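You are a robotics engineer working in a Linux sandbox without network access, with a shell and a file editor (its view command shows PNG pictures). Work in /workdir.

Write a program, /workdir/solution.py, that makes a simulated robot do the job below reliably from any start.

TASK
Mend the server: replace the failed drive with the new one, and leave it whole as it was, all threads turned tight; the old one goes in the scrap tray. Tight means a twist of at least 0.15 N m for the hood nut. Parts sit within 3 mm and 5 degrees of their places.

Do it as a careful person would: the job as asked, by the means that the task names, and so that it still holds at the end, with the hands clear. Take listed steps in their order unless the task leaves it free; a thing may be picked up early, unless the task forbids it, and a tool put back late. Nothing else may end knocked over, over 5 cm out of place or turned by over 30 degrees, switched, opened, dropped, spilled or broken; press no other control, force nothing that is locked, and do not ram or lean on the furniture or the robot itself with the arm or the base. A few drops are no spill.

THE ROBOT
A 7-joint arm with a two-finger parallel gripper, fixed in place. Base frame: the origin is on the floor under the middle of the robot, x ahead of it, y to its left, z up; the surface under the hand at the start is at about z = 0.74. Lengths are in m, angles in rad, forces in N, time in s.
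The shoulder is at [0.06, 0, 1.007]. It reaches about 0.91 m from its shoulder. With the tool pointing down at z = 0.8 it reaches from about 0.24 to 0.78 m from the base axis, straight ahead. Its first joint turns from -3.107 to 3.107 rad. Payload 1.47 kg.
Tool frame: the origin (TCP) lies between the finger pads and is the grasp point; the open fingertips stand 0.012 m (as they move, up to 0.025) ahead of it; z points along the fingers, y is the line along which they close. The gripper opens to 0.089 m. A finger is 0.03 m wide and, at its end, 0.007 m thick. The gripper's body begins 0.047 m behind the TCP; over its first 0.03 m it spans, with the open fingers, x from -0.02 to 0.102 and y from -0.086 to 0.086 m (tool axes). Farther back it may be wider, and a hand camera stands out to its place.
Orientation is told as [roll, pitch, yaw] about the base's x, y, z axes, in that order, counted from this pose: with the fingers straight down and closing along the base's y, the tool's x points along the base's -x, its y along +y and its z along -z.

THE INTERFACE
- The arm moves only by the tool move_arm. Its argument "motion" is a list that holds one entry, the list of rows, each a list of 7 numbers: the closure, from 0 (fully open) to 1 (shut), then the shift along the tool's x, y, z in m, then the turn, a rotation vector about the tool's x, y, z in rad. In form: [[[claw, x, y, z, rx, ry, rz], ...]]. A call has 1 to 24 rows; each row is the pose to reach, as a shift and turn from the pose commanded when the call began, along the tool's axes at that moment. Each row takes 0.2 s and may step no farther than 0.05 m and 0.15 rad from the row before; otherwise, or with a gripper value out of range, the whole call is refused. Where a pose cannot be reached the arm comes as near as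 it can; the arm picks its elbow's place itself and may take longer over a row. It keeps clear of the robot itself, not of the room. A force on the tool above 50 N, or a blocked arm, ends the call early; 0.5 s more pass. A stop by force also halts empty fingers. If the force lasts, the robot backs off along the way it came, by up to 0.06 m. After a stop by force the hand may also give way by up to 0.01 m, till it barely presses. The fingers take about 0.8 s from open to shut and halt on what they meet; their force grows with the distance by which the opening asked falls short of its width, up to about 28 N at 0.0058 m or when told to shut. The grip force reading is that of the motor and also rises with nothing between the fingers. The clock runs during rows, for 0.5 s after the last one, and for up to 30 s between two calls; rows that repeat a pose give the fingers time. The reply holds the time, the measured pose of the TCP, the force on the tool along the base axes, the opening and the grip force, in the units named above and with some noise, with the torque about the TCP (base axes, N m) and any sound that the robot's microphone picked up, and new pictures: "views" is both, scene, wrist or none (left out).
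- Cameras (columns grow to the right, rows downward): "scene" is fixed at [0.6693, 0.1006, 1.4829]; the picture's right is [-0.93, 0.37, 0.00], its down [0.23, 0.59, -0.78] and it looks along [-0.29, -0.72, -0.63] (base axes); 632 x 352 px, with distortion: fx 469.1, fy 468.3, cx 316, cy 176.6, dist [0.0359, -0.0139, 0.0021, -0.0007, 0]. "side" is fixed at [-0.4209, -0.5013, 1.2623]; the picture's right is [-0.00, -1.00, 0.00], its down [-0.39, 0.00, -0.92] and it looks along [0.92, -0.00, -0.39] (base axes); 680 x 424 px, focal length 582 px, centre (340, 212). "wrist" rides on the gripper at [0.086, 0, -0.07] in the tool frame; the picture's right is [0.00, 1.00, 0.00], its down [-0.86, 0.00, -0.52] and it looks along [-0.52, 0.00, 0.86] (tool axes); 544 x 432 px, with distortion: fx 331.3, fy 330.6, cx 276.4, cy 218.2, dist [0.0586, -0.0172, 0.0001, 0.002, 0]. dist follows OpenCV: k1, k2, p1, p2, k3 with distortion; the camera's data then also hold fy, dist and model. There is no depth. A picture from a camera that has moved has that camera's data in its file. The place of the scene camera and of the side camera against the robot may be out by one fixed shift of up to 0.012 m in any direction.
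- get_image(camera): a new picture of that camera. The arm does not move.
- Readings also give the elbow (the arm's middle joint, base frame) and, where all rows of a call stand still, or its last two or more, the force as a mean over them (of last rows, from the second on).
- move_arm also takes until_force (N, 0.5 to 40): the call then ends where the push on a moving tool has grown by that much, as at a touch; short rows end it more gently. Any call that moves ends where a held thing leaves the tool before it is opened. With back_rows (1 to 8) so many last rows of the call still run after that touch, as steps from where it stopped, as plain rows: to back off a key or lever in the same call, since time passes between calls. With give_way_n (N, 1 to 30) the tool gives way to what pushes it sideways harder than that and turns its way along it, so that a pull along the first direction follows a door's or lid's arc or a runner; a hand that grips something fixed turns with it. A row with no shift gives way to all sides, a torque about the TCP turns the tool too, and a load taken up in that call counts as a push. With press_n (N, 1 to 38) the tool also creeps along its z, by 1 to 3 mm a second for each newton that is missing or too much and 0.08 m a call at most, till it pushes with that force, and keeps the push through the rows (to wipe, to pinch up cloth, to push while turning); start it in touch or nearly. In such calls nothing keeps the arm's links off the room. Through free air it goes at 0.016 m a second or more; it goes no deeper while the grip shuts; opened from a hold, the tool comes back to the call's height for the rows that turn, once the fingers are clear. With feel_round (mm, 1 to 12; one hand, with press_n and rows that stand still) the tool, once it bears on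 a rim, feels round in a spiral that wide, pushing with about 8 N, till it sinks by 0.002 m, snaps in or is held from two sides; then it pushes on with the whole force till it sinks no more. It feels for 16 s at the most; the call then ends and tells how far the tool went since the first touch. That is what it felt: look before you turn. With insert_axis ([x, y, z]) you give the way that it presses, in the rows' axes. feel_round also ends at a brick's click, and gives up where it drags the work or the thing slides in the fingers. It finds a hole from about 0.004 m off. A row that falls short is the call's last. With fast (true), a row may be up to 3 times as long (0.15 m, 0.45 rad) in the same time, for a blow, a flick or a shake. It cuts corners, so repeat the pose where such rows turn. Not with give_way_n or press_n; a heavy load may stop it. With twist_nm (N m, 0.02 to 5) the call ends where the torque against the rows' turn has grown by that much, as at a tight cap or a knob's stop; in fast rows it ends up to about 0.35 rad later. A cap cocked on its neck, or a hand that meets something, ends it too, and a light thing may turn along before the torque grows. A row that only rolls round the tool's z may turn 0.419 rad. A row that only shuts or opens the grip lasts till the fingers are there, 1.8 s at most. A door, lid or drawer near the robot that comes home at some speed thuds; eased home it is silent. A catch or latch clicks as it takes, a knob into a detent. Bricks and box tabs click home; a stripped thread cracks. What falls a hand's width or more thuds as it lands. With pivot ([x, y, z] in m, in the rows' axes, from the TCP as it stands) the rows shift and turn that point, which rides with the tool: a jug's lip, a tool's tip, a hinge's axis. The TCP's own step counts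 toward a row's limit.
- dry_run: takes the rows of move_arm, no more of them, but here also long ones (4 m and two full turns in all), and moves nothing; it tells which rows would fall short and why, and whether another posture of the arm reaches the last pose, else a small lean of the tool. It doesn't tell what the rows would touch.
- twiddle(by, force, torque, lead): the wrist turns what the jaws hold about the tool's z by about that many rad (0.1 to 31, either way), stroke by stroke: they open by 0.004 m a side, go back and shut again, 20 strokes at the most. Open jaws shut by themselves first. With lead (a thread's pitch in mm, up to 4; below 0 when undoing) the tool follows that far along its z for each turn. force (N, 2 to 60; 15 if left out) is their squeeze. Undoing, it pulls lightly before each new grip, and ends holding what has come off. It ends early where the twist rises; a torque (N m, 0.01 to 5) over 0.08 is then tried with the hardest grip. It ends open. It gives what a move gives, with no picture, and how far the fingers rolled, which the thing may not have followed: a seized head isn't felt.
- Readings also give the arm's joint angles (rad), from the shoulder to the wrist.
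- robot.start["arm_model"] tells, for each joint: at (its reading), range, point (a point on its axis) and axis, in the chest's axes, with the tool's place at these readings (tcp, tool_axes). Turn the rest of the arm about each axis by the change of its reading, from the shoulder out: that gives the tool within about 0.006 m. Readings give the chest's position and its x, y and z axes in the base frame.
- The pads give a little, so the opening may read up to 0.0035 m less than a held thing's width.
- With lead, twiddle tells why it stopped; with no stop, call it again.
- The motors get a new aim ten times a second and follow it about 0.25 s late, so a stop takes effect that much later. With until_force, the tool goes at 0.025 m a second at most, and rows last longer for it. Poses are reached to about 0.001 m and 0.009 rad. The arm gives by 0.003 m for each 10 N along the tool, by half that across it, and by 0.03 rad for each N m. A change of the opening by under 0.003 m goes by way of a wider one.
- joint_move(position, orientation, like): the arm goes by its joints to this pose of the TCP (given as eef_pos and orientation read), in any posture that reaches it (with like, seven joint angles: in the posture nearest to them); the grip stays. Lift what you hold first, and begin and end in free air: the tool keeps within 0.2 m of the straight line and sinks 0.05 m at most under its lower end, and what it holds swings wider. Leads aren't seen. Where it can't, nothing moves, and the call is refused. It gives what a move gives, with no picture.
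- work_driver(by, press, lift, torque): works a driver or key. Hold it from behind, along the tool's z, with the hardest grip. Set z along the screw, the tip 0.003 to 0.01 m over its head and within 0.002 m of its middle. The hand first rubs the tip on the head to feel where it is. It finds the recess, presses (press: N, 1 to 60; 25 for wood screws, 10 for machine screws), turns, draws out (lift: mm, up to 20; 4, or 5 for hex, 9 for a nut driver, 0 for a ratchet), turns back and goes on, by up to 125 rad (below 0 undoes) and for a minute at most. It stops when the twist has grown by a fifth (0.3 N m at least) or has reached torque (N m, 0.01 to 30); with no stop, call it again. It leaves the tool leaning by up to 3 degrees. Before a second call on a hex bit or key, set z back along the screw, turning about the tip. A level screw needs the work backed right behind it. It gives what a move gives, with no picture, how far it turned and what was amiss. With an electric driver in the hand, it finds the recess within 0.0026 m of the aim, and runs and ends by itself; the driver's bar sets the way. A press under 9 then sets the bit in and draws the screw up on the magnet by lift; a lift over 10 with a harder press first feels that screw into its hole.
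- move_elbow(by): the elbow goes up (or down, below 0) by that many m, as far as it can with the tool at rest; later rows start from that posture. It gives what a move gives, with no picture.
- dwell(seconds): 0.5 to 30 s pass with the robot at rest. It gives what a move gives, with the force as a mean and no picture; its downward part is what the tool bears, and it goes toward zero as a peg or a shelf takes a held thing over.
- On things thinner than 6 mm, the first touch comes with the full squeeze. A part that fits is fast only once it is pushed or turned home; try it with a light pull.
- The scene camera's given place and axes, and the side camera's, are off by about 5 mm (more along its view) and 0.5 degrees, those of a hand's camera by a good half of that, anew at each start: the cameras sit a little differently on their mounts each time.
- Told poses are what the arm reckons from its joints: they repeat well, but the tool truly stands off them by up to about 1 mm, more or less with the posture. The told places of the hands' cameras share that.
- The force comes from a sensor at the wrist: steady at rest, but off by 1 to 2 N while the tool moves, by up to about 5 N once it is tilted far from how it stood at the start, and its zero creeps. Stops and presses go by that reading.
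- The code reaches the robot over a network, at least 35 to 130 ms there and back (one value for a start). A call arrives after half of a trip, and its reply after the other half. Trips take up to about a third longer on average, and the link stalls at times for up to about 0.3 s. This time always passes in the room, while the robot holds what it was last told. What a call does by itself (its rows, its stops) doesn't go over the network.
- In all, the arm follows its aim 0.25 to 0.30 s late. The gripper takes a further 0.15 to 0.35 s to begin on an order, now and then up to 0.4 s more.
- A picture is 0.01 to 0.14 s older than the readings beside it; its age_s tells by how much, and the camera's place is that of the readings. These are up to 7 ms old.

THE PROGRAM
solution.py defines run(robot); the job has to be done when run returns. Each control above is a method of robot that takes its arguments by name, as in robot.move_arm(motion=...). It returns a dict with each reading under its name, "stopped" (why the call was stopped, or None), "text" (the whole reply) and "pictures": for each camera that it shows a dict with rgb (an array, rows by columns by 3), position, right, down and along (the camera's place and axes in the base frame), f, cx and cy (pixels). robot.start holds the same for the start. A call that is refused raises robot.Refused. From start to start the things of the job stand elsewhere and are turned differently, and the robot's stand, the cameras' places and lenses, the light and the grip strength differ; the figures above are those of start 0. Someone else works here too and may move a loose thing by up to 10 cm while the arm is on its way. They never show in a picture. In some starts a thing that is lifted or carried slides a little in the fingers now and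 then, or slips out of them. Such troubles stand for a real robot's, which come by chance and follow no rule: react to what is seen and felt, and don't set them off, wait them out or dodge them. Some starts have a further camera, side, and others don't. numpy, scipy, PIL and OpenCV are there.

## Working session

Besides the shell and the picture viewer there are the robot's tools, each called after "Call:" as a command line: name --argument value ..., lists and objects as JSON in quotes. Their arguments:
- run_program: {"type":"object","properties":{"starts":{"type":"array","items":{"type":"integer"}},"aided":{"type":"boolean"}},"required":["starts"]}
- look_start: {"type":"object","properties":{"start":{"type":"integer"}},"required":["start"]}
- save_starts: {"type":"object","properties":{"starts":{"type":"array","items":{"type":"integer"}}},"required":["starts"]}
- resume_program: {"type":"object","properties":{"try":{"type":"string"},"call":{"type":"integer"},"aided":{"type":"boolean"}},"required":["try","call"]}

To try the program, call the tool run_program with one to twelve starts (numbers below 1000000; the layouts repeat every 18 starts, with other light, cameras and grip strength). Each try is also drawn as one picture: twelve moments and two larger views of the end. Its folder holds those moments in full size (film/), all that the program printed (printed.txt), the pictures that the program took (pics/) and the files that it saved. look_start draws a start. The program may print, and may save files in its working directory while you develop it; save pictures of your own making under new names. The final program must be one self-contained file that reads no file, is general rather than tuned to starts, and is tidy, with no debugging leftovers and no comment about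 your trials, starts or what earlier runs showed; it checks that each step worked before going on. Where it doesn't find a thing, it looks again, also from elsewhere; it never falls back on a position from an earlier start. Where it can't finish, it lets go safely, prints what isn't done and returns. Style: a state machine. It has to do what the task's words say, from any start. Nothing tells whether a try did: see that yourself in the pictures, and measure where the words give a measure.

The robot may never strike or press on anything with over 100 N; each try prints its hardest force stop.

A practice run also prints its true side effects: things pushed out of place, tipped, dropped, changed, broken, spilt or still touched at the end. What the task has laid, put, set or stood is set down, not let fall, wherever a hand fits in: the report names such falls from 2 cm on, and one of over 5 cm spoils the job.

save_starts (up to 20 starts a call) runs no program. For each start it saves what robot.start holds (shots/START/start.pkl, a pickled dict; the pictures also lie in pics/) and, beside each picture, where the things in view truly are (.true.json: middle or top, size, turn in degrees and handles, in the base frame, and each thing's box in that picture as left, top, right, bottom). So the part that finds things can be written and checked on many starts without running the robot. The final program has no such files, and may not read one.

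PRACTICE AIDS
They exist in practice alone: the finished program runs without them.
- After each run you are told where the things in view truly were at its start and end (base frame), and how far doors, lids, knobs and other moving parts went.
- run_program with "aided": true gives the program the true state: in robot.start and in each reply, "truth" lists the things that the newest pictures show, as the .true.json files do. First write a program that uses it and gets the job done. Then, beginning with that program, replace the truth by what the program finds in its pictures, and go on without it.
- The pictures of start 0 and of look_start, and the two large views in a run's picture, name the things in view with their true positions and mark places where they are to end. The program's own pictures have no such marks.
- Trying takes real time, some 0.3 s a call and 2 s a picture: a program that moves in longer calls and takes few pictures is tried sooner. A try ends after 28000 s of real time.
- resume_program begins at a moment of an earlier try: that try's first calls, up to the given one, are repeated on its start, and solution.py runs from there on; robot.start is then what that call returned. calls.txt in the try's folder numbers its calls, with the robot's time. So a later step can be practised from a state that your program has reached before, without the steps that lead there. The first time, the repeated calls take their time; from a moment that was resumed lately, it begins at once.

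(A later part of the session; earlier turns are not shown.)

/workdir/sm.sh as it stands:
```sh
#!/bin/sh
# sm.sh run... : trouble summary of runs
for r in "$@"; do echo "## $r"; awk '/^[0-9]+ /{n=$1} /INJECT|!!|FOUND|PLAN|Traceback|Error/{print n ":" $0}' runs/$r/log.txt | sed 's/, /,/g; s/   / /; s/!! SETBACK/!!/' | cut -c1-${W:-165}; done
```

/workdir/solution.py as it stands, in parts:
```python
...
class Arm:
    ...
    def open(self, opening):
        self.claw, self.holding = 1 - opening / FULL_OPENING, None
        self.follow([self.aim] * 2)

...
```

Call:
run_program --starts '[77,78,79,80,81,82,83,84]' --aided true

```text
start 77: the program ran to its end; ended at 1258 s after 405 calls; force stops 0; side effects: none; picture: runs/037_start77/film.png
truly, at the start (base frame, m): server hood middle [0.441, -0.512, 0.879], turned -135.0 degrees; drive middle [0.349, -0.66, 0.81], turned -135.0 degrees; hood nut middle [0.399, -0.554, 0.899], turned -135.0 degrees; scrap tray top [0.187, -0.668, 0.752], turned -45.0 degrees; server middle [0.441, -0.512, 0.825], turned -135.0 degrees; brown work board middle [0.427, -0.498, 0.761], turned -135.0 degrees
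truly, at the end (base frame, m): server hood middle [0.599, -0.253, 0.779], turned 158.0 degrees; drive middle [0.484, -0.47, 0.822], turned -135.0 degrees; drive middle [0.463, -0.49, 0.822], turned -135.0 degrees; drive middle [0.349, -0.66, 0.81], turned -135.0 degrees; drive middle [0.422, -0.531, 0.822], turned -135.0 degrees; hood nut middle [0.264, -0.547, 0.757], turned 45.0 degrees; failed drive middle [0.443, -0.511, 0.822], turned -135.0 degrees; scrap tray top [0.187, -0.668, 0.752], turned -45.0 degrees; server middle [0.441, -0.512, 0.825], turned -135.0 degrees; brown work board middle [0.427, -0.498, 0.761], turned -135.0 degrees
Trying to put the hood aside: the part isn't in the fingers
Trying to lift the hood off: the hood lies awkwardly
Trying to lift the hood off: the hood lies awkwardly
Trying to lift the hood off: the hood lies awkwardly
Trying to lift the hood off: the hood lies awkwardly
Trying to lift the hood off: the hood lies awkwardly
Trying to lift the hood off: the hood lies awkwardly
Trying to lift the hood off: the hood lies awkwardly
Trying to lift the hood off: the hood lies awkwardly
Trying to lift the hood off: the hood lies awkwardly
Trying to lift the hood off: the hood lies awkwardly
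Not done: lift the hood off; put the hood aside; pull the failed drive; lay it in the scrap tray; fetch the new drive; put it in the empty bay; press the drives home; fetch the hood; put the hood back on; fetch the nut; set it on the stud; screw it down; turn it tight

start 78: the program ran to its end; ended at 1249 s after 413 calls; force stops 0; side effects: none; picture: runs/037_start78/film.png
truly, at the start (base frame, m): server hood middle [0.477, -0.477, 0.879], turned -135.0 degrees; drive middle [0.385, -0.625, 0.81], turned -135.0 degrees; hood nut middle [0.434, -0.519, 0.899], turned -135.0 degrees; scrap tray top [0.222, -0.632, 0.752], turned -45.0 degrees; scrap tray middle [0.222, -0.632, 0.762], turned -45.0 degrees
truly, at the end (base frame, m): server hood middle [0.612, -0.267, 0.779], turned -27.0 degrees; drive middle [0.519, -0.434, 0.822], turned -135.0 degrees; drive middle [0.498, -0.455, 0.822], turned -135.0 degrees; drive middle [0.385, -0.625, 0.81], turned -135.0 degrees; drive middle [0.457, -0.496, 0.822], turned -135.0 degrees; hood nut middle [0.299, -0.512, 0.757], turned 45.0 degrees; failed drive middle [0.478, -0.475, 0.822], turned -135.0 degrees; scrap tray top [0.222, -0.632, 0.752], turned -45.0 degrees; server middle [0.476, -0.477, 0.825], turned -135.0 degrees; brown work board middle [0.462, -0.463, 0.761], turned -135.0 degrees
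Trying to put the hood aside: the part isn't in the fingers
Trying to lift the hood off: the hood lies awkwardly
Trying to lift the hood off: the hood lies awkwardly
Trying to lift the hood off: the hood lies awkwardly
Trying to lift the hood off: the hood lies awkwardly
Trying to lift the hood off: the hood lies awkwardly
Trying to lift the hood off: the hood lies awkwardly
Trying to lift the hood off: the hood lies awkwardly
Trying to lift the hood off: the hood lies awkwardly
Trying to lift the hood off: the hood lies awkwardly
Trying to lift the hood off: the hood lies awkwardly
Not done: lift the hood off; put the hood aside; pull the failed drive; lay it in the scrap tray; fetch the new drive; put it in the empty bay; press the drives home; fetch the hood; put the hood back on; fetch the nut; set it on the stud; screw it down; turn it tight

start 79: the program ran to its end; ended at 1163 s after 393 calls; force stops 0; side effects: none; picture: runs/037_start79/film.png
truly, at the start (base frame, m): server hood middle [0.441, -0.371, 0.879], turned -135.0 degrees; drive middle [0.349, -0.519, 0.81], turned -135.0 degrees; hood nut middle [0.399, -0.413, 0.899], turned -135.0 degrees; scrap tray top [0.187, -0.526, 0.752], turned -45.0 degrees
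truly, at the end (base frame, m): server hood middle [0.591, -0.091, 0.779], turned -8.0 degrees; drive middle [0.484, -0.328, 0.822], turned -135.0 degrees; drive middle [0.463, -0.349, 0.822], turned -135.0 degrees; drive middle [0.349, -0.519, 0.81], turned -135.0 degrees; drive middle [0.422, -0.39, 0.822], turned -135.0 degrees; hood nut middle [0.265, -0.406, 0.757], turned 45.0 degrees; failed drive middle [0.443, -0.369, 0.822], turned -135.0 degrees; scrap tray top [0.187, -0.526, 0.752], turned -45.0 degrees; server middle [0.441, -0.371, 0.825], turned -135.0 degrees
Trying to lift the hood off: the part isn't in the fingers
Trying to put the hood aside: the part isn't in the fingers
Trying to lift the hood off: the hood lies awkwardly
Trying to lift the hood off: the hood lies awkwardly
Trying to set that part down better: the arm doesn't reach
Trying to set that part down better: the arm doesn't reach
Trying to set that part down better: the part isn't in the fingers
Trying to lift the hood off: the hood lies awkwardly
Trying to set that part down better: the part isn't in the fingers
Trying to lift the hood off: the hood lies awkwardly
Trying to lift the hood off: the hood lies awkwardly
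Trying to set that part down better: the part isn't in the fingers
Trying to lift the hood off: the hood lies awkwardly
Trying to lift the hood off: the hood lies awkwardly
Trying to set that part down better: the part isn't in the fingers
Trying to lift the hood off: the hood lies awkwardly
Trying to lift the hood off: the hood lies awkwardly
Trying to lift a part that lies awkwardly: the part isn't in the fingers
Not done: lift the hood off; put the hood aside; pull the failed drive; lay it in the scrap tray; fetch the new drive; put it in the empty bay; press the drives home; fetch the hood; put the hood back on; fetch the nut; set it on the stud; screw it down; turn it tight

start 80: the program ran to its end; ended at 589 s after 274 calls; force stops 0; side effects: none; picture: runs/037_start80/film.png
truly, at the start (base frame, m): server hood middle [0.441, -0.441, 0.879], turned -135.0 degrees; drive middle [0.349, -0.59, 0.81], turned -135.0 degrees; hood nut middle [0.399, -0.484, 0.899], turned -135.0 degrees; scrap tray top [0.318, -0.679, 0.752], turned 136.0 degrees; server middle [0.441, -0.441, 0.825], turned -135.0 degrees; brown work board middle [0.427, -0.427, 0.761], turned -135.0 degrees
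truly, at the end (base frame, m): server hood middle [0.649, -0.189, 0.779], turned -78.0 degrees; drive middle [0.484, -0.399, 0.822], turned -135.0 degrees; drive middle [0.463, -0.419, 0.822], turned -135.0 degrees; drive middle [0.349, -0.59, 0.81], turned -135.0 degrees; drive middle [0.422, -0.46, 0.822], turned -135.0 degrees; hood nut middle [0.265, -0.476, 0.757], turned 45.0 degrees; failed drive middle [0.443, -0.44, 0.822], turned -135.0 degrees; scrap tray top [0.318, -0.679, 0.752], turned 136.0 degrees; scrap tray middle [0.318, -0.679, 0.762], turned 136.0 degrees; server middle [0.441, -0.441, 0.825], turned -135.0 degrees
Trying to put the hood aside: the part isn't in the fingers
Trying to lift the hood off: the hood lies awkwardly
Trying to lift the hood off: the hood isn't to be seen
Trying to lift the hood off: the hood isn't to be seen
Trying to lift the hood off: the hood isn't to be seen
Trying to lift the hood off: the hood isn't to be seen
Trying to lift the hood off: the hood isn't to be seen
Trying to lift the hood off: the hood isn't to be seen
Trying to lift the hood off: the hood isn't to be seen
Trying to lift the hood off: the hood isn't to be seen
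Trying to lift the hood off: the hood isn't to be seen
Trying to lift the hood off: the hood isn't to be seen
Not done: lift the hood off; put the hood aside; pull the failed drive; lay it in the scrap tray; fetch the new drive; put it in the empty bay; press the drives home; fetch the hood; put the hood back on; fetch the nut; set it on the stud; screw it down; turn it tight

start 81: the program ran to its end; ended at 286 s after 72 calls; force stops 0; side effects: none; picture: runs/037_start81/film.png
truly, at the start (base frame, m): server hood middle [0.477, -0.477, 0.879], turned -135.0 degrees; drive middle [0.385, -0.625, 0.81], turned -135.0 degrees; hood nut middle [0.434, -0.519, 0.899], turned -135.0 degrees; scrap tray top [0.222, -0.632, 0.752], turned -45.0 degrees; scrap tray middle [0.222, -0.632, 0.762], turned -45.0 degrees
truly, at the end (base frame, m): server hood middle [0.58, -0.342, 0.779], turned -132.0 degrees; drive middle [0.519, -0.434, 0.822], turned -135.0 degrees; drive middle [0.498, -0.455, 0.822], turned -135.0 degrees; drive middle [0.385, -0.625, 0.81], turned -135.0 degrees; drive middle [0.457, -0.496, 0.822], turned -135.0 degrees; hood nut middle [0.3, -0.512, 0.757], turned 45.0 degrees; failed drive middle [0.478, -0.475, 0.822], turned -135.0 degrees; scrap tray top [0.222, -0.632, 0.752], turned -45.0 degrees; server middle [0.476, -0.477, 0.825], turned -135.0 degrees; brown work board middle [0.462, -0.463, 0.761], turned -135.0 degrees
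Trying to put the hood aside: the part isn't in the fingers
REACHED END

start 82: the program ran to its end; ended at 479 s after 235 calls; force stops 0; side effects: server hood on the floor; picture: runs/037_start82/film.png
truly, at the start (base frame, m): server hood middle [0.477, -0.406, 0.879], turned -135.0 degrees; drive middle [0.385, -0.554, 0.81], turned -135.0 degrees; hood nut middle [0.434, -0.448, 0.899], turned -135.0 degrees; scrap tray top [0.222, -0.561, 0.752], turned -45.0 degrees
truly, at the end (base frame, m): server hood middle [0.463, -0.073, 0.031], turned 159.0 degrees; drive middle [0.519, -0.364, 0.822], turned -135.0 degrees; drive middle [0.498, -0.384, 0.822], turned -135.0 degrees; drive middle [0.385, -0.554, 0.81], turned -135.0 degrees; drive middle [0.457, -0.425, 0.822], turned -135.0 degrees; hood nut middle [0.3, -0.441, 0.757], turned 45.0 degrees; failed drive middle [0.478, -0.405, 0.822], turned -135.0 degrees; scrap tray top [0.222, -0.561, 0.752], turned -45.0 degrees; scrap tray middle [0.222, -0.561, 0.762], turned -45.0 degrees; server middle [0.476, -0.406, 0.825], turned -135.0 degrees
Trying to put the hood aside: the part isn't in the fingers
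Trying to lift the hood off: the hood isn't to be seen
Trying to lift the hood off: the hood isn't to be seen
Trying to lift the hood off: the hood isn't to be seen
Trying to lift the hood off: the hood isn't to be seen
Trying to lift the hood off: the hood isn't to be seen
Trying to lift the hood off: the hood isn't to be seen
Trying to lift the hood off: the hood isn't to be seen
Trying to lift the hood off: the hood isn't to be seen
Trying to lift the hood off: the hood isn't to be seen
Trying to lift the hood off: the hood isn't to be seen
Not done: lift the hood off; put the hood aside; pull the failed drive; lay it in the scrap tray; fetch the new drive; put it in the empty bay; press the drives home; fetch the hood; put the hood back on; fetch the nut; set it on the stud; screw it down; turn it tight

start 83: the program ran to its end; ended at 344 s after 95 calls; force stops 0; side effects: none; picture: runs/037_start83/film.png
truly, at the start (base frame, m): server hood middle [0.512, -0.441, 0.879], turned -135.0 degrees; drive middle [0.42, -0.59, 0.81], turned -135.0 degrees; hood nut middle [0.469, -0.484, 0.899], turned -135.0 degrees; scrap tray top [0.257, -0.597, 0.752], turned -45.0 degrees; server middle [0.512, -0.441, 0.825], turned -135.0 degrees; brown work board middle [0.498, -0.427, 0.761], turned -135.0 degrees
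truly, at the end (base frame, m): server hood middle [0.624, -0.243, 0.779], turned -135.0 degrees; drive middle [0.554, -0.399, 0.822], turned -135.0 degrees; drive middle [0.534, -0.419, 0.822], turned -135.0 degrees; drive middle [0.42, -0.59, 0.81], turned -135.0 degrees; drive middle [0.493, -0.46, 0.822], turned -135.0 degrees; hood nut middle [0.334, -0.478, 0.757], turned 44.0 degrees; failed drive middle [0.513, -0.44, 0.822], turned -135.0 degrees; scrap tray top [0.257, -0.597, 0.752], turned -45.0 degrees; server middle [0.512, -0.441, 0.825], turned -135.0 degrees; brown work board middle [0.498, -0.427, 0.761], turned -135.0 degrees
Trying to put the hood aside: the part isn't in the fingers
REACHED END

start 84: the program ran to its end; ended at 508 s after 250 calls; force stops 0; side effects: server hood on the floor; picture: runs/037_start84/film.png
truly, at the start (base frame, m): server hood middle [0.406, -0.477, 0.879], turned -135.0 degrees; drive middle [0.314, -0.625, 0.81], turned -135.0 degrees; hood nut middle [0.363, -0.519, 0.899], turned -135.0 degrees; scrap tray top [0.151, -0.632, 0.752], turned -45.0 degrees; scrap tray middle [0.151, -0.632, 0.762], turned -45.0 degrees; server middle [0.406, -0.477, 0.825], turned -135.0 degrees; brown work board middle [0.392, -0.463, 0.761], turned -135.0 degrees
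truly, at the end (base frame, m): server hood middle [0.578, 0.098, 0.031], turned -125.0 degrees; drive middle [0.448, -0.434, 0.822], turned -135.0 degrees; drive middle [0.428, -0.455, 0.822], turned -135.0 degrees; drive middle [0.314, -0.625, 0.81], turned -135.0 degrees; drive middle [0.387, -0.496, 0.822], turned -135.0 degrees; hood nut middle [0.229, -0.511, 0.757], turned 60.0 degrees; failed drive middle [0.407, -0.475, 0.822], turned -135.0 degrees; scrap tray top [0.151, -0.632, 0.752], turned -45.0 degrees; scrap tray middle [0.151, -0.632, 0.762], turned -45.0 degrees; server middle [0.406, -0.477, 0.825], turned -135.0 degrees
Trying to put the hood aside: the part isn't in the fingers
Trying to lift the hood off: the hood isn't to be seen
Trying to lift the hood off: the hood isn't to be seen
Trying to lift the hood off: the hood isn't to be seen
Trying to lift the hood off: the hood isn't to be seen
Trying to lift the hood off: the hood isn't to be seen
Trying to lift the hood off: the hood isn't to be seen
Trying to lift the hood off: the hood isn't to be seen
Trying to lift the hood off: the hood isn't to be seen
Trying to lift the hood off: the hood isn't to be seen
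Trying to lift the hood off: the hood isn't to be seen
Not done: lift the hood off; put the hood aside; pull the failed drive; lay it in the scrap tray; fetch the new drive; put it in the empty bay; press the drives home; fetch the hood; put the hood back on; fetch the nut; set it on the stud; screw it down; turn it tight
```

```bash
cd /workdir; for s in 77 78 79 80 81 83; do W=128 ./sm.sh 037_start$s | grep -v "awkwardly" | sed "s/('err',\(.*\),'true tilt',\(.*\))/e\1 t\2/; s/'//g" | head -9; done; grep -h INJECT runs/037_start8[24]/log.txt
```

```text
## 037_start77
59: INJECT (hood,out) 0.236 [-156.9,-43.1,92.2,0.1,-0.0,0.2]
61:!! park_hood the part isnt in the fingers
72: FOUND hood 1.00 tilt 180 yaw -177 [-325,-47,-110] e[0,0,1] t180
76: PLAN 180 (w,0.002,pick,yaw -87 tilt -45,place,yaw 0 tilt 45,[-270.0,-60.0,-90.0],90,mid) 15s
107: FOUND hood 1.00 tilt 157 yaw -123 [-251,-88,-111] e[0,1,0] t156
111: PLAN 180 (w,0.002,pick,yaw -32 tilt 14,place,yaw 0 tilt -52,[-170.0,-60.0,-90.0],90,mid) 21s
143: FOUND hood 1.00 tilt 157 yaw -88 [-213,-62,-111] e[1,1,0] t156
147: PLAN 180 (w,0.002,pick,yaw -178 tilt -29,place,yaw 180 tilt 36,[-290.0,-60.0,-90.0],90,mid) 25s
## 037_start78
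59: INJECT (hood,out) 0.17 [-94.4,-25.9,90.4,-0.1,0.2,0.1]
61:!! park_hood the part isnt in the fingers
72: FOUND hood 1.00 tilt 180 yaw 15 [-238,-49,-111] e[-1,0,0] t180
76: PLAN 180 (w,0.002,pick,yaw -74 tilt -44,place,yaw 30 tilt 44,[-271.0,-55.0,-90.0],90,mid) 14s
108: FOUND hood 1.00 tilt 157 yaw -58 [-247,-40,-110] e[-1,-1,1] t156
112: PLAN 180 (w,0.002,pick,yaw 31 tilt -29,place,yaw 0 tilt 36,[-270.0,-60.0,-90.0],90,mid) 21s
144: FOUND hood 1.00 tilt 157 yaw -125 [-255,-82,-110] e[-1,0,1] t156
148: PLAN 180 (w,0.002,pick,yaw -35 tilt 14,place,yaw 0 tilt -51,[-230.0,-60.0,-90.0],90,mid) 22s
## 037_start79
60:!! lift_hood the part isnt in the fingers
71: FOUND hood 1.00 tilt 3 yaw 3 [-1,0,3] e[0,-1,2] t3
82: INJECT (hood,out) 0.219 [-157.8,-42.7,90.2,0.0,-0.7,1.1]
84:!! park_hood the part isnt in the fingers
95: FOUND hood 0.92 tilt 155 yaw 137 [-176,-166,-110] e[1,0,2] t156
99: PLAN 180 (w,0.002,pick,yaw -132 tilt -14,place,yaw -180 tilt 50,[-290.0,-60.0,-90.0],90,mid) 19s
131: FOUND hood 1.00 tilt 156 yaw 87 [-333,-57,-110] e[0,0,2] t156
135: PLAN 180 (w,0.002,pick,yaw -2 tilt -54,place,yaw 90 tilt 58,[-220.0,-110.0,-90.0],90,mid) 21s
## 037_start80
59: INJECT (hood,out) 0.177 [-94.5,-25.9,91.1,-0.1,-0.1,0.0]
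61:!! park_hood the part isnt in the fingers
72: FOUND hood 1.00 tilt 180 yaw -172 [-248,-31,-111] e[0,0,0] t180
76: PLAN 180 (w,0.002,pick,yaw -82 tilt -45,place,yaw -180 tilt 44,[-290.0,-60.0,-90.0],90,mid) 24s
119:!! lift_hood the hood isnt to be seen
136:!! lift_hood the hood isnt to be seen
153:!! lift_hood the hood isnt to be seen
170:!! lift_hood the hood isnt to be seen
## 037_start81
59: INJECT (hood,out) 0.219 [-125.4,-34.7,93.0,-0.2,0.1,-0.1]
61:!! park_hood the part isnt in the fingers
72: FOUND hood 1.00 tilt 0 yaw 3 [-169,-22,-109] e[0,0,2] t0
## 037_start83
59: INJECT (hood,out) 0.152 [-63.0,-16.9,89.2,-0.0,0.0,0.2]
61:!! park_hood the part isnt in the fingers
72: FOUND hood 0.71 tilt 41 yaw 11 [-53,-30,-16] e[0,1,2] t41
   INJECT ('hood', 'out') 0.171 [-94.2, -26.7, 92.0, 0.0, 0.0, 0.0]
   INJECT ('hood', 'out') 0.156 [-94.6, -26.2, 89.9, 0.0, -0.2, 0.0]
```

```bash
cd /workdir; awk '/== set_part_right/{c++} c==1' runs/037_start77/log.txt | sed -e "s/{'until_force': \([0-9]*\)}/uf\1/; s/, /,/g; s/ J \[[^]]*\]//" | head -16 | cut -c1-140;  awk '/== set_part_right/{c++} c==1' runs/037_start78/log.txt | sed -e "s/{'until_force': \([0-9]*\)}/uf\1/; s/, /,/g; s/ J \[[^]]*\]//" | head -15 | tail -8 | cut -c1-140; awk '/^[0-9]+ PIC/{print $1}' runs/037_start80/log.txt | tail -70 | head -12 | tr '\n' ' '
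```

```text
== set_part_right
88 move 23  348.3 [0.5592,-0.1942,1.0942] [-0.005,-0.787,-2.354] F [0.3,-0.2,-2.1] w 0.0029 
89 PIC None
   held hood 0.66 [-270.9,-59.0,198.7,84.5,0.2,89.9] slip [1.9,4.1,-0.4,-5.4,-0.2,0.0]
90 move 2  350.7 [0.5571,-0.1947,1.0971] [0.004,-0.688,-2.36] F [0.2,0.4,-1.9] w 0.0029 
91 move 9 uf10 361.5 [0.5568,-0.1949,0.8487] [0.002,-0.689,-2.36] F [0.5,0.5,-1.9] w 0.0029 
92 move 7 uf4 363.5 [0.5576,-0.1947,0.8204] [0.002,-0.689,-2.36] F [0.0,0.6,-1.9] w 0.0029 
93 move 9 uf4 365.5 [0.5574,-0.1946,0.813] [0.005,-0.69,-2.362] F [0.4,0.1,-1.4] w 0.0023 stopped in row 7: FORCE
94 move 6 uf4 366.7 [0.5571,-0.1947,0.8128] [0.002,-0.698,-2.354] F [0.2,0.2,-1.1] w 0.0023 stopped in row 3: FORCE
95 PIC None
   held hood 0.72 [-270.0,-59.7,-87.0,90.0,-0.1,90.2] slip [2.1,2.6,-0.3,-5.0,-0.1,-0.0]
96 move 2  368.5 [0.5573,-0.1947,0.8122] [-0.009,-0.695,-2.349] F [0.02,0.57,0.18] w 0.0169 
97 move 9  371.0 [0.5569,-0.1944,0.9567] [-0.005,-0.691,-2.349] F [0.3,0.3,0.5] w 0.0169 
== lift_hood
98 move 2  373.0 [0.5569,-0.1944,0.9566] [-0.005,-0.691,-2.349] F [0.3,0.17,0.41] w 0.0889 
99 move 7  375.0 [0.5567,-0.1946,1.0642] [-0.005,-0.691,-2.349] F [0.1,0.2,0.3] w 0.0889 
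93 move 7 uf4 359.7 [0.5602,-0.197,0.8294] [0.002,-0.396,-1.838] F [0.1,-1.3,-2.3] w 0.0024 
94 move 9 uf4 361.8 [0.5606,-0.1972,0.8201] [0.005,-0.396,-1.84] F [0.0,-1.4,-1.4] w 0.0024 stopped in row 8: FORCE
95 move 5 uf4 363.0 [0.5605,-0.1967,0.8202] [0.005,-0.397,-1.84] F [-0.2,-1.0,-1.4] w 0.0024 stopped in row 3: FORCE
96 PIC None
   held hood 0.67 [-271.1,-54.7,-90.4,-88.9,0.3,-60.0] slip [1.1,-1.3,-1.8,23.3,-0.3,-0.1]
97 move 2  365.8 [0.5608,-0.1971,0.8197] [-0.005,-0.399,-1.836] F [-0.1,-1.18,0.13] w 0.0168 
98 move 8  368.0 [0.5613,-0.1965,0.9564] [-0.005,-0.4,-1.835] F [0.3,-1.6,0.3] w 0.0168 
== lift_hood
126 128 130 132 134 136 139 141 143 145 147 149 
```

```bash
cd /workdir && cat build.sh && wc -l src/*.py && ./build.sh final && wc solution.py && python -c "import ast;ast.parse(open('solution.py').read())" && ls
```

```text
#!/bin/sh
cd /workdir
if [ "$1" = final ]; then cat src/a_vision.py src/b_job.py > solution.py; else cat src/a_vision.py src/b_job.py src/z_debug.py $1 > solution.py; fi
python -m py_compile solution.py && wc -l solution.py
  867 src/a_vision.py
  814 src/b_job.py
   80 src/z_debug.py
 1761 total
1681 solution.py
 1681  9080 77742 solution.py
__pycache__
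an1.py
build.sh
dev
ed.py
lg.sh
lib0.py
mont.py
pic.py
pics
runs
shots
sm.sh
solution.py
src
start0
tmp
vis0.py
```

```bash
cd /workdir && cat src/b_job.py | sed -n 1,520p
```

```text
class Camera:
    """The wrist camera, and how it sits on the tool."""

    def __init__(self, robot, arm):
        self.robot, self.arm = robot, arm
        picture = robot.start["pictures"]["wrist"]
        self.told = arm.pose.inverse() @ Pose(picture["position"], camera_axes(picture))
        self.mount = self.told

    def look(self):
        picture = self.robot.get_image(camera="wrist")["pictures"]["wrist"]
        tool = Pose(self.arm.pose.p, camera_axes(picture) @ self.told.R.T)
        return View(picture, tool @ self.mount, tool, self.arm.opening)

    def aimed_at(self, point, distance, yaw, tilt=0.45, roll=0.0):
        """The tool's pose that has a point in the free part of the picture, above the fingers."""
        turn = at(0, 0, 0, yaw).nudged((0, 0, 0, roll, 0, 0)) @ hand((0, 0, 0), 0, tilt)
        return Pose(point - turn(self.told((0, -0.17 * distance, distance))), turn.R)

    def calibrate(self, sightings, server):
        """Sets the mount so that views of the hood from all sides agree, and the fingers show
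        where they are. Gives the server's pose and the pixels by which the edges still miss."""
        rims = [view.match(view.edges_of(hood_top, pose), pose, 2) for view, pose in sightings]
        views, fingers = [view for view, _ in sightings], []

        def misses(x):
            for view in views:
                view.camera = view.tool @ self.told.nudged(x[:6])
            return np.concatenate([rim(server.nudged(x[6:12])) - x[12] for rim in rims]
                                  + [finger(view.tool) for finger, view in zip(fingers, views)])

        x, spread = np.zeros(13), [0.005] * 3 + [0.01] * 3 + [0.02] * 3 + [0.002, 0.002, 0.1, 1]
        for scale in (20, 5, 1):
            x = robust_solve(misses, x, spread, scale)
        fingers += [view.match(finger_edges(view.opening), view.tool, 4) for view in views]
        for scale in (2, 0.6):
            x = robust_solve(misses, x, spread, scale)
        self.mount = self.told.nudged(x[:6])
        return server.nudged(x[6:12]).upright(), np.median(np.abs(misses(x)))


# ---------------------------------------------------------------- the arm

class Setback(Exception):
    """A step didn't work out."""


class Awkward(Setback):
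    """A part lies so that it can't be taken in a grip that the job needs."""

    def __init__(self, part):
        super().__init__(f"the {part.name} lies awkwardly")
        self.part = part


class Arm:
    """Moves the tool to poses in the base frame, and notices when a held thing is gone.

    pose is where the tool is; aim is the commanded pose, from which the rows count; holding is
    the grip that the fingers are in; heard_pop tells that a drive was heard to leave its socket.
    """

    def __init__(self, robot):
        self.robot, self.claw, self.holding, self.heard_pop = robot, 0.0, None, False
        self.note(robot.start)

    def note(self, reply):
        turn = Rotation.from_euler("xyz", reply["orientation"]).as_matrix()
        self.pose = self.aim = Pose(reply["eef_pos"], turn @ FINGERS_DOWN)
        self.opening, self.joints = reply["opening"], reply["joint angles"]
        self.heard_pop |= "pop" in reply.get("heard", "")
        stop = reply["stopped"] or ""
        grip = self.holding
        if grip and (abs(self.opening - grip.width) > grip.slack or "left the" in stop):
            self.holding = None
            raise Setback("the part isn't in the fingers")
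        return stop

    def move(self, poses, **options):
        rows = [[self.claw, *self.aim.nudge_to(pose).tolist()] for pose in poses]
        return self.note(self.robot.move_arm(motion=[rows], **options))

    def follow(self, poses, **options):
        """Goes through the poses; tells whether it was stopped on the way."""
        if self.move(poses, **options):
            return True
        miss = self.pose.nudge_to(poses[-1])
        if np.linalg.norm(miss[:3]) > 0.01 or np.linalg.norm(miss[3:]) > 0.1:
            raise Setback("the arm doesn't reach")
        self.aim = self.pose.nudged(0.75 * miss)
        return False

    def roll_at(self, pose):
        """About where the last joint stands at a pose."""
        return wrap(azimuth(pose(WRIST) - SHOULDER) - pose.yaw + math.pi)

    def strain(self, pose):
        """How near a pose is to the limits of the arm: 0 for well within, 1 for at them."""
        return max(0, (stretch(pose) - 0.59) / 0.045,
                   (0.35 - np.linalg.norm(pose(WRIST) - SHOULDER)) / 0.1,
                   (abs(self.roll_at(pose)) - 2.3) / 0.5,
                   (math.acos(-pose.R[2, 2] * 0.999) - 1) / 0.2)

    def swing(self, target):
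        """Goes to a pose by the joints, into the posture with the elbow up."""
        self.note(self.robot.joint_move(
            position=target.p.tolist(),
            orientation=Rotation.from_matrix(target.R @ FINGERS_DOWN).as_euler("xyz").tolist(),
            like=[azimuth(target.p), 0.0, 0.0, 1.7, 0.0, 1.4, self.roll_at(target)]))

    def raise_elbow(self):
        self.note(self.robot.move_elbow(by=0.3))

    def go(self, target, step=0.035, **options):
        """Goes straight to a pose, turning the way that keeps the last joint in its range.

        Tells whether it was stopped on the way.
        """
        start, spin = self.aim, wrap(target.yaw - self.aim.yaw)
        roll = self.joints[6] - spin + wrap(azimuth(target.p) - azimuth(start.p))
        if abs(roll) > max(2.9, abs(self.joints[6]) + 0.1):
            spin += math.copysign(math.tau, roll)
        lean = Rotation.from_matrix(start.R.T @ rot(-UP * spin) @ target.R).as_rotvec()
        shift = target.p - start.p
        count = math.ceil(max(np.linalg.norm(shift) / step,
                              (abs(spin) + np.linalg.norm(lean)) / 0.145, 1))
        path = [within_reach(Pose(start.p + t * shift, rot(UP * spin * t) @ start.R @ rot(lean * t)))
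                for t in np.arange(1, count + 1) / count]
        return any(self.follow(path[i:i + 23] + path[i:i + 23][-1:], **options)
                   for i in range(0, count, 23))

    def feel(self, target, force=4, step=0.004):
        """Goes gently toward a pose; tells whether something stands in the way."""
        for _ in range(5):
            before = self.pose.p
            if not self.go(target, step, until_force=force):
                return False
            if np.linalg.norm(self.pose.p - before) < 0.001:
                break
            step = 0.002
        return True

    def ease_down(self, target):
        """Comes down to a pose in short steps, each of which lessens the last one's miss.

        Tells whether it got there.
        """
        for height in (0.008, 0.003, 0):
            if self.feel(backed_off(target, height), step=0.005):
                break
        return np.linalg.norm(self.pose.p - target.p) < 0.0025

    def feel_round(self, press):
        """Presses down and feels round for the opening that the held thing has missed."""
        self.move([self.aim] * 3, press_n=press, feel_round=3,
                  insert_axis=(self.aim.R.T @ -UP).tolist())

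    def close(self, grip):
        self.claw, self.holding = 1.0, grip
        self.follow([self.aim] * 2)

    def open(self, opening):
        self.claw, self.holding = 1 - opening / FULL_OPENING, None
        self.follow([self.aim] * 2)

    def twiddle(self, way, **options):
        """Turns the nut on (1) or off (-1) for a while; gives the reason for an early stop."""
        self.holding = None
        stop = self.note(self.robot.twiddle(by=31 * way, lead=way, force=20, **options))
        self.claw = 1 - self.opening / FULL_OPENING
        return stop

    def twist(self, torque):
        """Slowly turns the held nut on; tells whether it came to resist with that torque."""
        turns = [self.aim.nudged((0, 0, 0, 0, 0, 0.025 * k)) for k in range(1, 25)]
        return "torque" in self.move(turns, twist_nm=torque)


# ---------------------------------------------------------------- the job

FOOT = (0, 0, -DRIVE_LENGTH)
BESIDE_THE_SERVER = 0.12  # where a held drive shows against the board
SNUG_TORQUE, TIGHT_TORQUE = 0.2, 0.3
MOST_SETBACKS = 10
LOOKOUTS = [at(x, y, 0.06) for x in (-0.25, -0.1, 0.1, 0.25) for y in (-0.08, 0.09)]

Step = namedtuple("Step", "next if_empty_handed aim")
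STEPS = {
    "find_server": Step("calibrate", "find_server", "find the server"),
    "calibrate": Step("survey", "find_server", "measure the server"),
    "survey": Step("unscrew_nut", "survey", "find the tray and the new drive"),
    "unscrew_nut": Step("park_nut", "unscrew_nut", "unscrew the hood nut"),
    "park_nut": Step("lift_hood", "unscrew_nut", "put the nut aside"),
    "lift_hood": Step("park_hood", "lift_hood", "lift the hood off"),
    "park_hood": Step("pull_old_drive", "lift_hood", "put the hood aside"),
    "pull_old_drive": Step("scrap_old_drive", "pull_old_drive", "pull the failed drive"),
    "scrap_old_drive": Step("fetch_new_drive", "pull_old_drive", "lay it in the scrap tray"),
    "fetch_new_drive": Step("insert_new_drive", "fetch_new_drive", "fetch the new drive"),
    "insert_new_drive": Step("press_drives", "fetch_new_drive", "put it in the empty bay"),
    "press_drives": Step("fetch_hood", "fetch_new_drive", "press the drives home"),
    "fetch_hood": Step("fit_hood", "fetch_hood", "fetch the hood"),
    "fit_hood": Step("fetch_nut", "fetch_hood", "put the hood back on"),
    "fetch_nut": Step("start_nut", "fetch_nut", "fetch the nut"),
    "start_nut": Step("run_nut_down", "fetch_nut", "set it on the stud"),
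    "run_nut_down": Step("tighten_nut", "fetch_nut", "screw it down"),
    "tighten_nut": Step("done", "fetch_nut", "turn it tight"),
}
DETOUR = {
    "lift_awkward_part": Step("set_part_right", "resume", "lift a part that lies awkwardly"),
    "set_part_right": Step("resume", "resume", "set that part down better"),
}


class Job:
    """The state machine. Each state is a method that checks its own work; it may name the
    state to go to in place of the next one, or raise a Setback."""

    def __init__(self, robot):
        self.robot, self.arm = robot, Arm(robot)
        self.camera = Camera(robot, self.arm)
        self.server = self.stand = self.bay = self.tip = self.board_shade = None
        self.places, self.lost = {}, set()
        self.part = self.grip = self.held = self.targets = self.awkward = None
        self.setbacks, self.random = Counter(), np.random.default_rng(0)

    def run(self):
        state = step = "find_server"
        while state != "done" and max(self.setbacks.values(), default=0) < MOST_SETBACKS:
            entry = (STEPS | DETOUR)[state]
            try:
                state = getattr(self, state)() or entry.next
            except (Setback, self.robot.Refused) as trouble:
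                print(f"Trying to {entry.aim}: {trouble}")
                if isinstance(trouble, Awkward):
                    state, self.awkward = "lift_awkward_part", trouble.part
                self.setbacks[state] += 1
                if not isinstance(trouble, Awkward) and not self.arm.holding:
                    self.note_loss()
                    state = entry.if_empty_handed
            state = step if state == "resume" else state
            step = step if state in DETOUR else state
        self.withdraw()
        left = list(STEPS)[list(STEPS).index(step):] if step in STEPS else []
        print("Not done: " + "; ".join(STEPS[s].aim for s in left) if left else "Job done.")

    # -- getting about

    @property
    def board(self):
        return self.server.raised(-SERVER_HEIGHT)

    @property
    def stud(self):
        return self.server @ at(STUD_X, 0, 0)

    @property
    def good_drives(self):
        return [self.server @ bay for bay in BAYS if bay is not self.bay]

    def obstacles(self, but):
        """The poses and blocks of all that is known to stand on the bench, but for one thing."""
        return ([(self.server, SERVER_BLOCKS + BENCH_BLOCKS)]
                + [(pose, DRIVE_BLOCKS) for pose in self.good_drives]
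                + [(self.stand, STAND_BLOCKS)] * bool(self.stand)
                + [(pose, thing.blocks) for thing, pose in self.places.items()
                   if thing is not but and thing not in self.lost])

    def clear_height(self, *tools):
        """The TCP's height at which the hand passes over everything, with what it holds turned
        as it is now, as at any of these poses, or hanging free. A lost part may stand high."""
        tops = [self.server.p[2] + (0.13 if self.lost - {TRAY} else 0.022)]
        tops += [pose(points_in(thing.blocks))[:, 2].max() for thing, pose in self.places.items()
                 if thing is not self.part and thing not in self.lost]
        points = self.held(self.part.points) if self.part else np.zeros((1, 3))
        downs = [unit(points.mean(0) - PADS)] + [-tool.R[2] for tool in (self.arm.pose, *tools)]
        return max(tops) + 0.015 + max(0.03, (points @ np.transpose(downs)).max())

    def rise(self, step=0.02, *tools):
        height = self.clear_height(*tools)
        if self.arm.pose.p[2] < height - 0.005:
            self.arm.go(self.arm.aim.at_height(height), step)

    def fly_over(self, target):
        """Goes to a pose, or to above it if it is lower than the clear height."""
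        self.rise(0.02, target)
        if abs(self.arm.joints[2]) > 0.7:
            self.arm.raise_elbow()
        if self.arm.go(target.at_height(max(target.p[2], self.clear_height(target)))):
            raise Setback("the arm was stopped on its way")

    def travel(self, target):
        self.fly_over(target)
        if self.arm.aim.p[2] > target.p[2] + 0.002 and self.arm.go(target, until_force=10):
            raise Setback("the arm was stopped on its way down")

    def crowding(self, part, pose, grip):
        """How little room the open hand has at a grip on a part: 0 for plenty, inf for none."""
        tool = pose @ grip.tool
        total = self.arm.strain(tool)
        if total > 1:
            return math.inf
        fingers, body = hand_points(grip.opening)
        for place, blocks in [(pose, part.blocks), (self.server @ LEAFLET, [LEAFLET_BLOCK]),
                              *self.obstacles(part)]:
            for points, least, plenty in ((fingers, 0.0005, 0.005), (body, 0.004, 0.016)):
                gap = gaps((place.inverse() @ tool)(points), blocks).min()
                if gap < least:
                    return math.inf
                total += max(0, 1 - gap / plenty) * (place is not pose)
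        return total

    def roomiest(self, part, pose, grips):
        """The grip on a part that leaves the hand most room, or None; earlier ones are better."""
        costs = [self.crowding(part, pose, grip) + self.rank(k, grips) for k, grip in enumerate(grips)]
        return grips[np.argmin(costs)] if min(costs) < math.inf else None

    def rank(self, k, choices):
        """What a choice costs for its place in a list; the more detours, the more is by chance."""
        chance = 0.1 * sum(self.setbacks[state] for state in DETOUR)
        return k / len(choices) / 2 + chance * self.random.random()

    def moves(self, part, pose, targets, grips):
        """The moves of a part to the targets with room at both ends: a cost, a grip, a target."""
        at_start = cache(partial(self.crowding, part, pose))
        pairs = [(self.rank(i, grips) + 2 * self.rank(k, targets), grip, target)
                 for (i, grip), (k, target) in product(enumerate(grips), enumerate(targets))
                 if target.R[2] @ grip.tool.R[:, 2] < -0.35]
        for rank, grip, target in sorted(pairs, key=first):
            if at_start(grip) < math.inf:
                cost = rank + at_start(grip) + self.crowding(part, target.raised(0.008), grip)
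                if cost < math.inf:
                    yield cost, grip, target

    def plan_move(self, part, pose, places):
        """The grip and the target for a move after which a part can be taken as the job needs;
        else for the first of two such moves; else for any move into the open; else nothing."""
        def best(start, targets, grips, tries=150):
            return min(islice(self.moves(part, start, targets, grips), tries), key=first, default=())

        def by_way_of(place):
            move = best(pose, [place], grips, 10)
            onward = move and best(place, goals, part.grips_at(place), 10)
            return onward and (move[0] + 2 * onward[0], *move[1:])

        grips = [grip for grip in part.grips_at(pose) if self.crowding(part, pose, grip) < math.inf]
        places = [place for place in places if np.abs(pose.nudge_to(place)).max() > 0.1]
        goals = [place for place in places if self.roomiest(part, place, part.grips)]
        turned_over = sorted(places, key=lambda place: place.R[2] @ pose.R[2] > 0.9)
        unturned = [part.resting_at(Pose(place.p).at_height(self.board.p[2]), pose.R)
                    for place in goals]
        return (best(pose, goals, grips)
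                or min(filter(None, map(by_way_of, places)), key=first, default=())
                or best(pose, turned_over, grips)
                or best(pose, unturned, part.rough_grips_at(pose, self.server.yaw)))[1:]

    # -- looking

    def look(self, thing=None):
        """Takes a picture, and notes what hides things in it: the held part and, if it is taken
        to find a thing, all the others."""
        view = self.camera.look()
        view.screens += [(self.held_pose(), self.part.blocks)] if self.part else []
        if thing:
            view.screens += self.obstacles(thing) + [(pose, [TAB_COVER]) for pose in self.good_drives]
        return view

    def look_at(self, pose, distance, thing=None, tilt=0.45, roll=0.0):
        """Looks down on a pose, at the nearest tilt at which the arm is at ease."""
        tilts = sorted(np.arange(0, 0.95, 0.05), key=lambda other: abs(other - tilt))
        stances = [self.camera.aimed_at(pose.p, distance, self.server.yaw + FACING, other, roll)
                   for other in tilts]
        stance = min(stances, key=lambda stance: max(
            self.arm.strain(stance), (0.38 - np.linalg.norm(stance(WRIST)[:2])) / 0.1))
        self.fly_over(stance)
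        return self.look(thing)

    def search_level(self, thing, place):
        """Looks for an upright thing on the level of a place, also from other sides."""
        for x, y, distance in ((0, 0, 0.3), (-0.14, -0.03, 0.36), (0.14, -0.03, 0.36)):
            view = self.look_at(Pose(place.p + self.server.R @ (x, y, 0)), distance, thing)
            pose = view.locate(thing, place, 0.2)
            if pose:
                return pose
        raise Setback(f"the {thing.name} isn't to be seen")

    def search_bench(self, part, place):
        """Looks over the bench for a part's mark, starting at a place, and at each from 3 sides."""
        def distance(point):
            return np.linalg.norm((point - place.p)[:2])

        covers = [(self.server @ LEAFLET, LEAFLET_BLOCK), (self.server, OFF_THE_TABLE)]
        covers += [(pose, TAB_COVER) for pose in self.good_drives if part is NEW_DRIVE]
        lookouts, tried = [self.board @ pose for pose in LOOKOUTS], []
        self.arm.open(FULL_OPENING)
        for lookout in sorted(lookouts, key=lambda pose: distance(pose.p)):
            view = self.look_at(lookout, 0.36, part)
            seen = marks([view], [view.paints(self.board_shade, covers)], part, lookout, 0.2, (0, 0.001))
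            for point in sorted(seen[:3], key=distance):
                if any(np.linalg.norm(point - other) < 0.04 for other in tried):
                    continue
                tried.append(point)
                views = [self.look_at(Pose(point), 0.34, part, tilt, roll)
                         for tilt, roll in ((0.3, -0.35), (0.75, 0), (0.3, 0.35))] + [view]
                paints = [view.paints(self.board_shade, covers) for view in views]
                for mark in marks(views, paints, part, Pose(point), 0.08, (-0.06, 0.2))[:1]:
                    pose = resting_pose(views, paints, part, mark, self.board, self.obstacles(part))
                    if pose:
                        return pose
        raise Setback(f"the {part.name} isn't to be seen")

    def find(self, thing):
        """Where a thing is; a lost one is searched for."""
        if thing in self.lost:
            search = self.search_bench if isinstance(thing, Part) else self.search_level
            self.places[thing] = search(thing, self.places[thing])
            self.lost.remove(thing)
        return self.places[thing]

    def confirm(self, thing, within):
        """Sees that an upright thing is within so much of its known place; gives the view."""
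        view, place = self.look(thing), self.places[thing]
        pose = view.locate(thing, place, min(10 * within, 0.11), turn=0.5)
        if not pose:
            self.lost.add(thing)
            raise Setback(f"the {thing.name} isn't where it should be")
        self.places[thing] = pose
        if np.linalg.norm(pose.p - place.p) > within:
            raise Setback(f"the {thing.name} has moved")
        return view

    def find_open_server(self):
        for x, distance in ((0, 0.22), (-0.03, 0.3), (0.03, 0.36)):
            view = self.look_at(self.server @ at(x, 0, 0), distance, tilt=math.radians(20))
            pose = view.locate(OPEN_SERVER, self.server, 0.11)
            if pose:
                self.server = pose
                return view
        raise Setback("the server's bays aren't to be seen")

    def find_places(self, part, sides=(UPRIGHT,)):
        """The places on the board where a part can be set down on one of these sides."""
        now, wish = self.find(part), self.board @ at(*part.spot, 0)
        for x in (0, 0.2, -0.2):
            view = self.look_at(wish @ at(x, 0, 0), 0.42, part)
            places = [view.free_places(part, side, wish @ at(x, 0, 0), now) for side in sides]
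            if places[0]:
                return sum(places, [])
        raise Setback("there is no free place on the board")

    def place_in_tray(self):
        """How the held drive is best laid in the tray: flat, or with its tab a little raised."""
        floor = self.find(TRAY) @ at(0, 0, TRAY_WALL - TRAY_HEIGHT)
        away = math.copysign(math.pi / 2, -(floor.R.T @ floor.p)[1])
        places = [OLD_DRIVE.resting_at(floor @ at(0, 0, 0, yaw) @ at(-0.003, 0, 0),
                                       rot(Y_AXIS * math.radians(lean)) @ rot(UP * flip))
                  for yaw, lean, flip in product((away, -away), (90, 78), (0, math.pi))]
        return self.easiest(places)

    def easiest(self, places):
        """The place for the held part that leaves the hand most room; earlier ones are better."""
        return places[np.argmin([self.crowding(self.part, place, self.grip) + k / len(places)
                                 for k, place in enumerate(places)])]

    def held_pose(self):
        return self.arm.pose @ self.held

    def see_held(self):
        """Measures how the held part has slid or swung in the fingers, and gives its pose."""
        view, fits = self.camera.look(), []
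        pivot = at(*view.tool(PADS), view.tool.yaw)
        lever = pivot.inverse() @ view.tool @ self.held
        for swing in sorted(np.arange(-0.8, 0.81, 0.1), key=abs):
            fits += [fit([view], self.part.whole, pivot.nudged((0, 0, -slide, 0, swing, 0)) @ lever,
                         self.part.play, pivot=pivot) for slide in np.arange(0, 0.021, 0.004)]
            pose, share = max(fits, key=lambda found: found[1])
            if share > 0.7 or self.part.play is SLID:
                break
        if share > 0.55:
            self.held = view.tool.inverse() @ pose
        return self.held_pose()

    def lies_in_tray(self, part):
        points = (self.find(TRAY).inverse() @ self.find(part))(part.points)
        return (np.abs(points[:, :2]) - TRAY_HALF).max() < 0.005 and points[:, 2].max() < 0.005

    # -- handling

    def reach_for(self, part, grip=None):
        """Brings the open fingers round a part: in a given grip, or in the one for the job that
        has the most room. A part that stands upright is measured again on the way."""
        self.put_back()
        pose = self.find(part)
        measure = not grip and is_upright(pose) and part is not OLD_DRIVE
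        if not grip:
            grip = self.roomiest(part, pose, part.grips)
            if not grip:
                raise Awkward(part)
        self.rise()
        self.arm.open(grip.opening)
        self.travel(backed_off(pose @ grip.tool, 0.07))
        views = [self.confirm(part, 0.012)] if measure else []
        self.arm.go(backed_off(self.places[part] @ grip.tool, 0.06))
        if not self.arm.ease_down(self.places[part] @ grip.tool):
            self.lost.add(part)
            raise Setback(f"something is in the way round the {part.name}")
        if measure:
            views.append(self.confirm(part, 0.003))
            self.places[part] = fit(views, part.whole, self.places[part], AT_ANY_LEVEL)[0]
        self.part, self.grip = part, grip
        self.held = self.arm.pose.inverse() @ self.places[part]

    def lift(self, step):
        """Closes the fingers on the part, eases it out of its seat and lifts it clear."""
        self.arm.close(self.grip)
        self.arm.go(backed_off(self.arm.aim, 0.01), 0.003)
        self.rise(step)

    def let_go(self, clearance=0.015):
```

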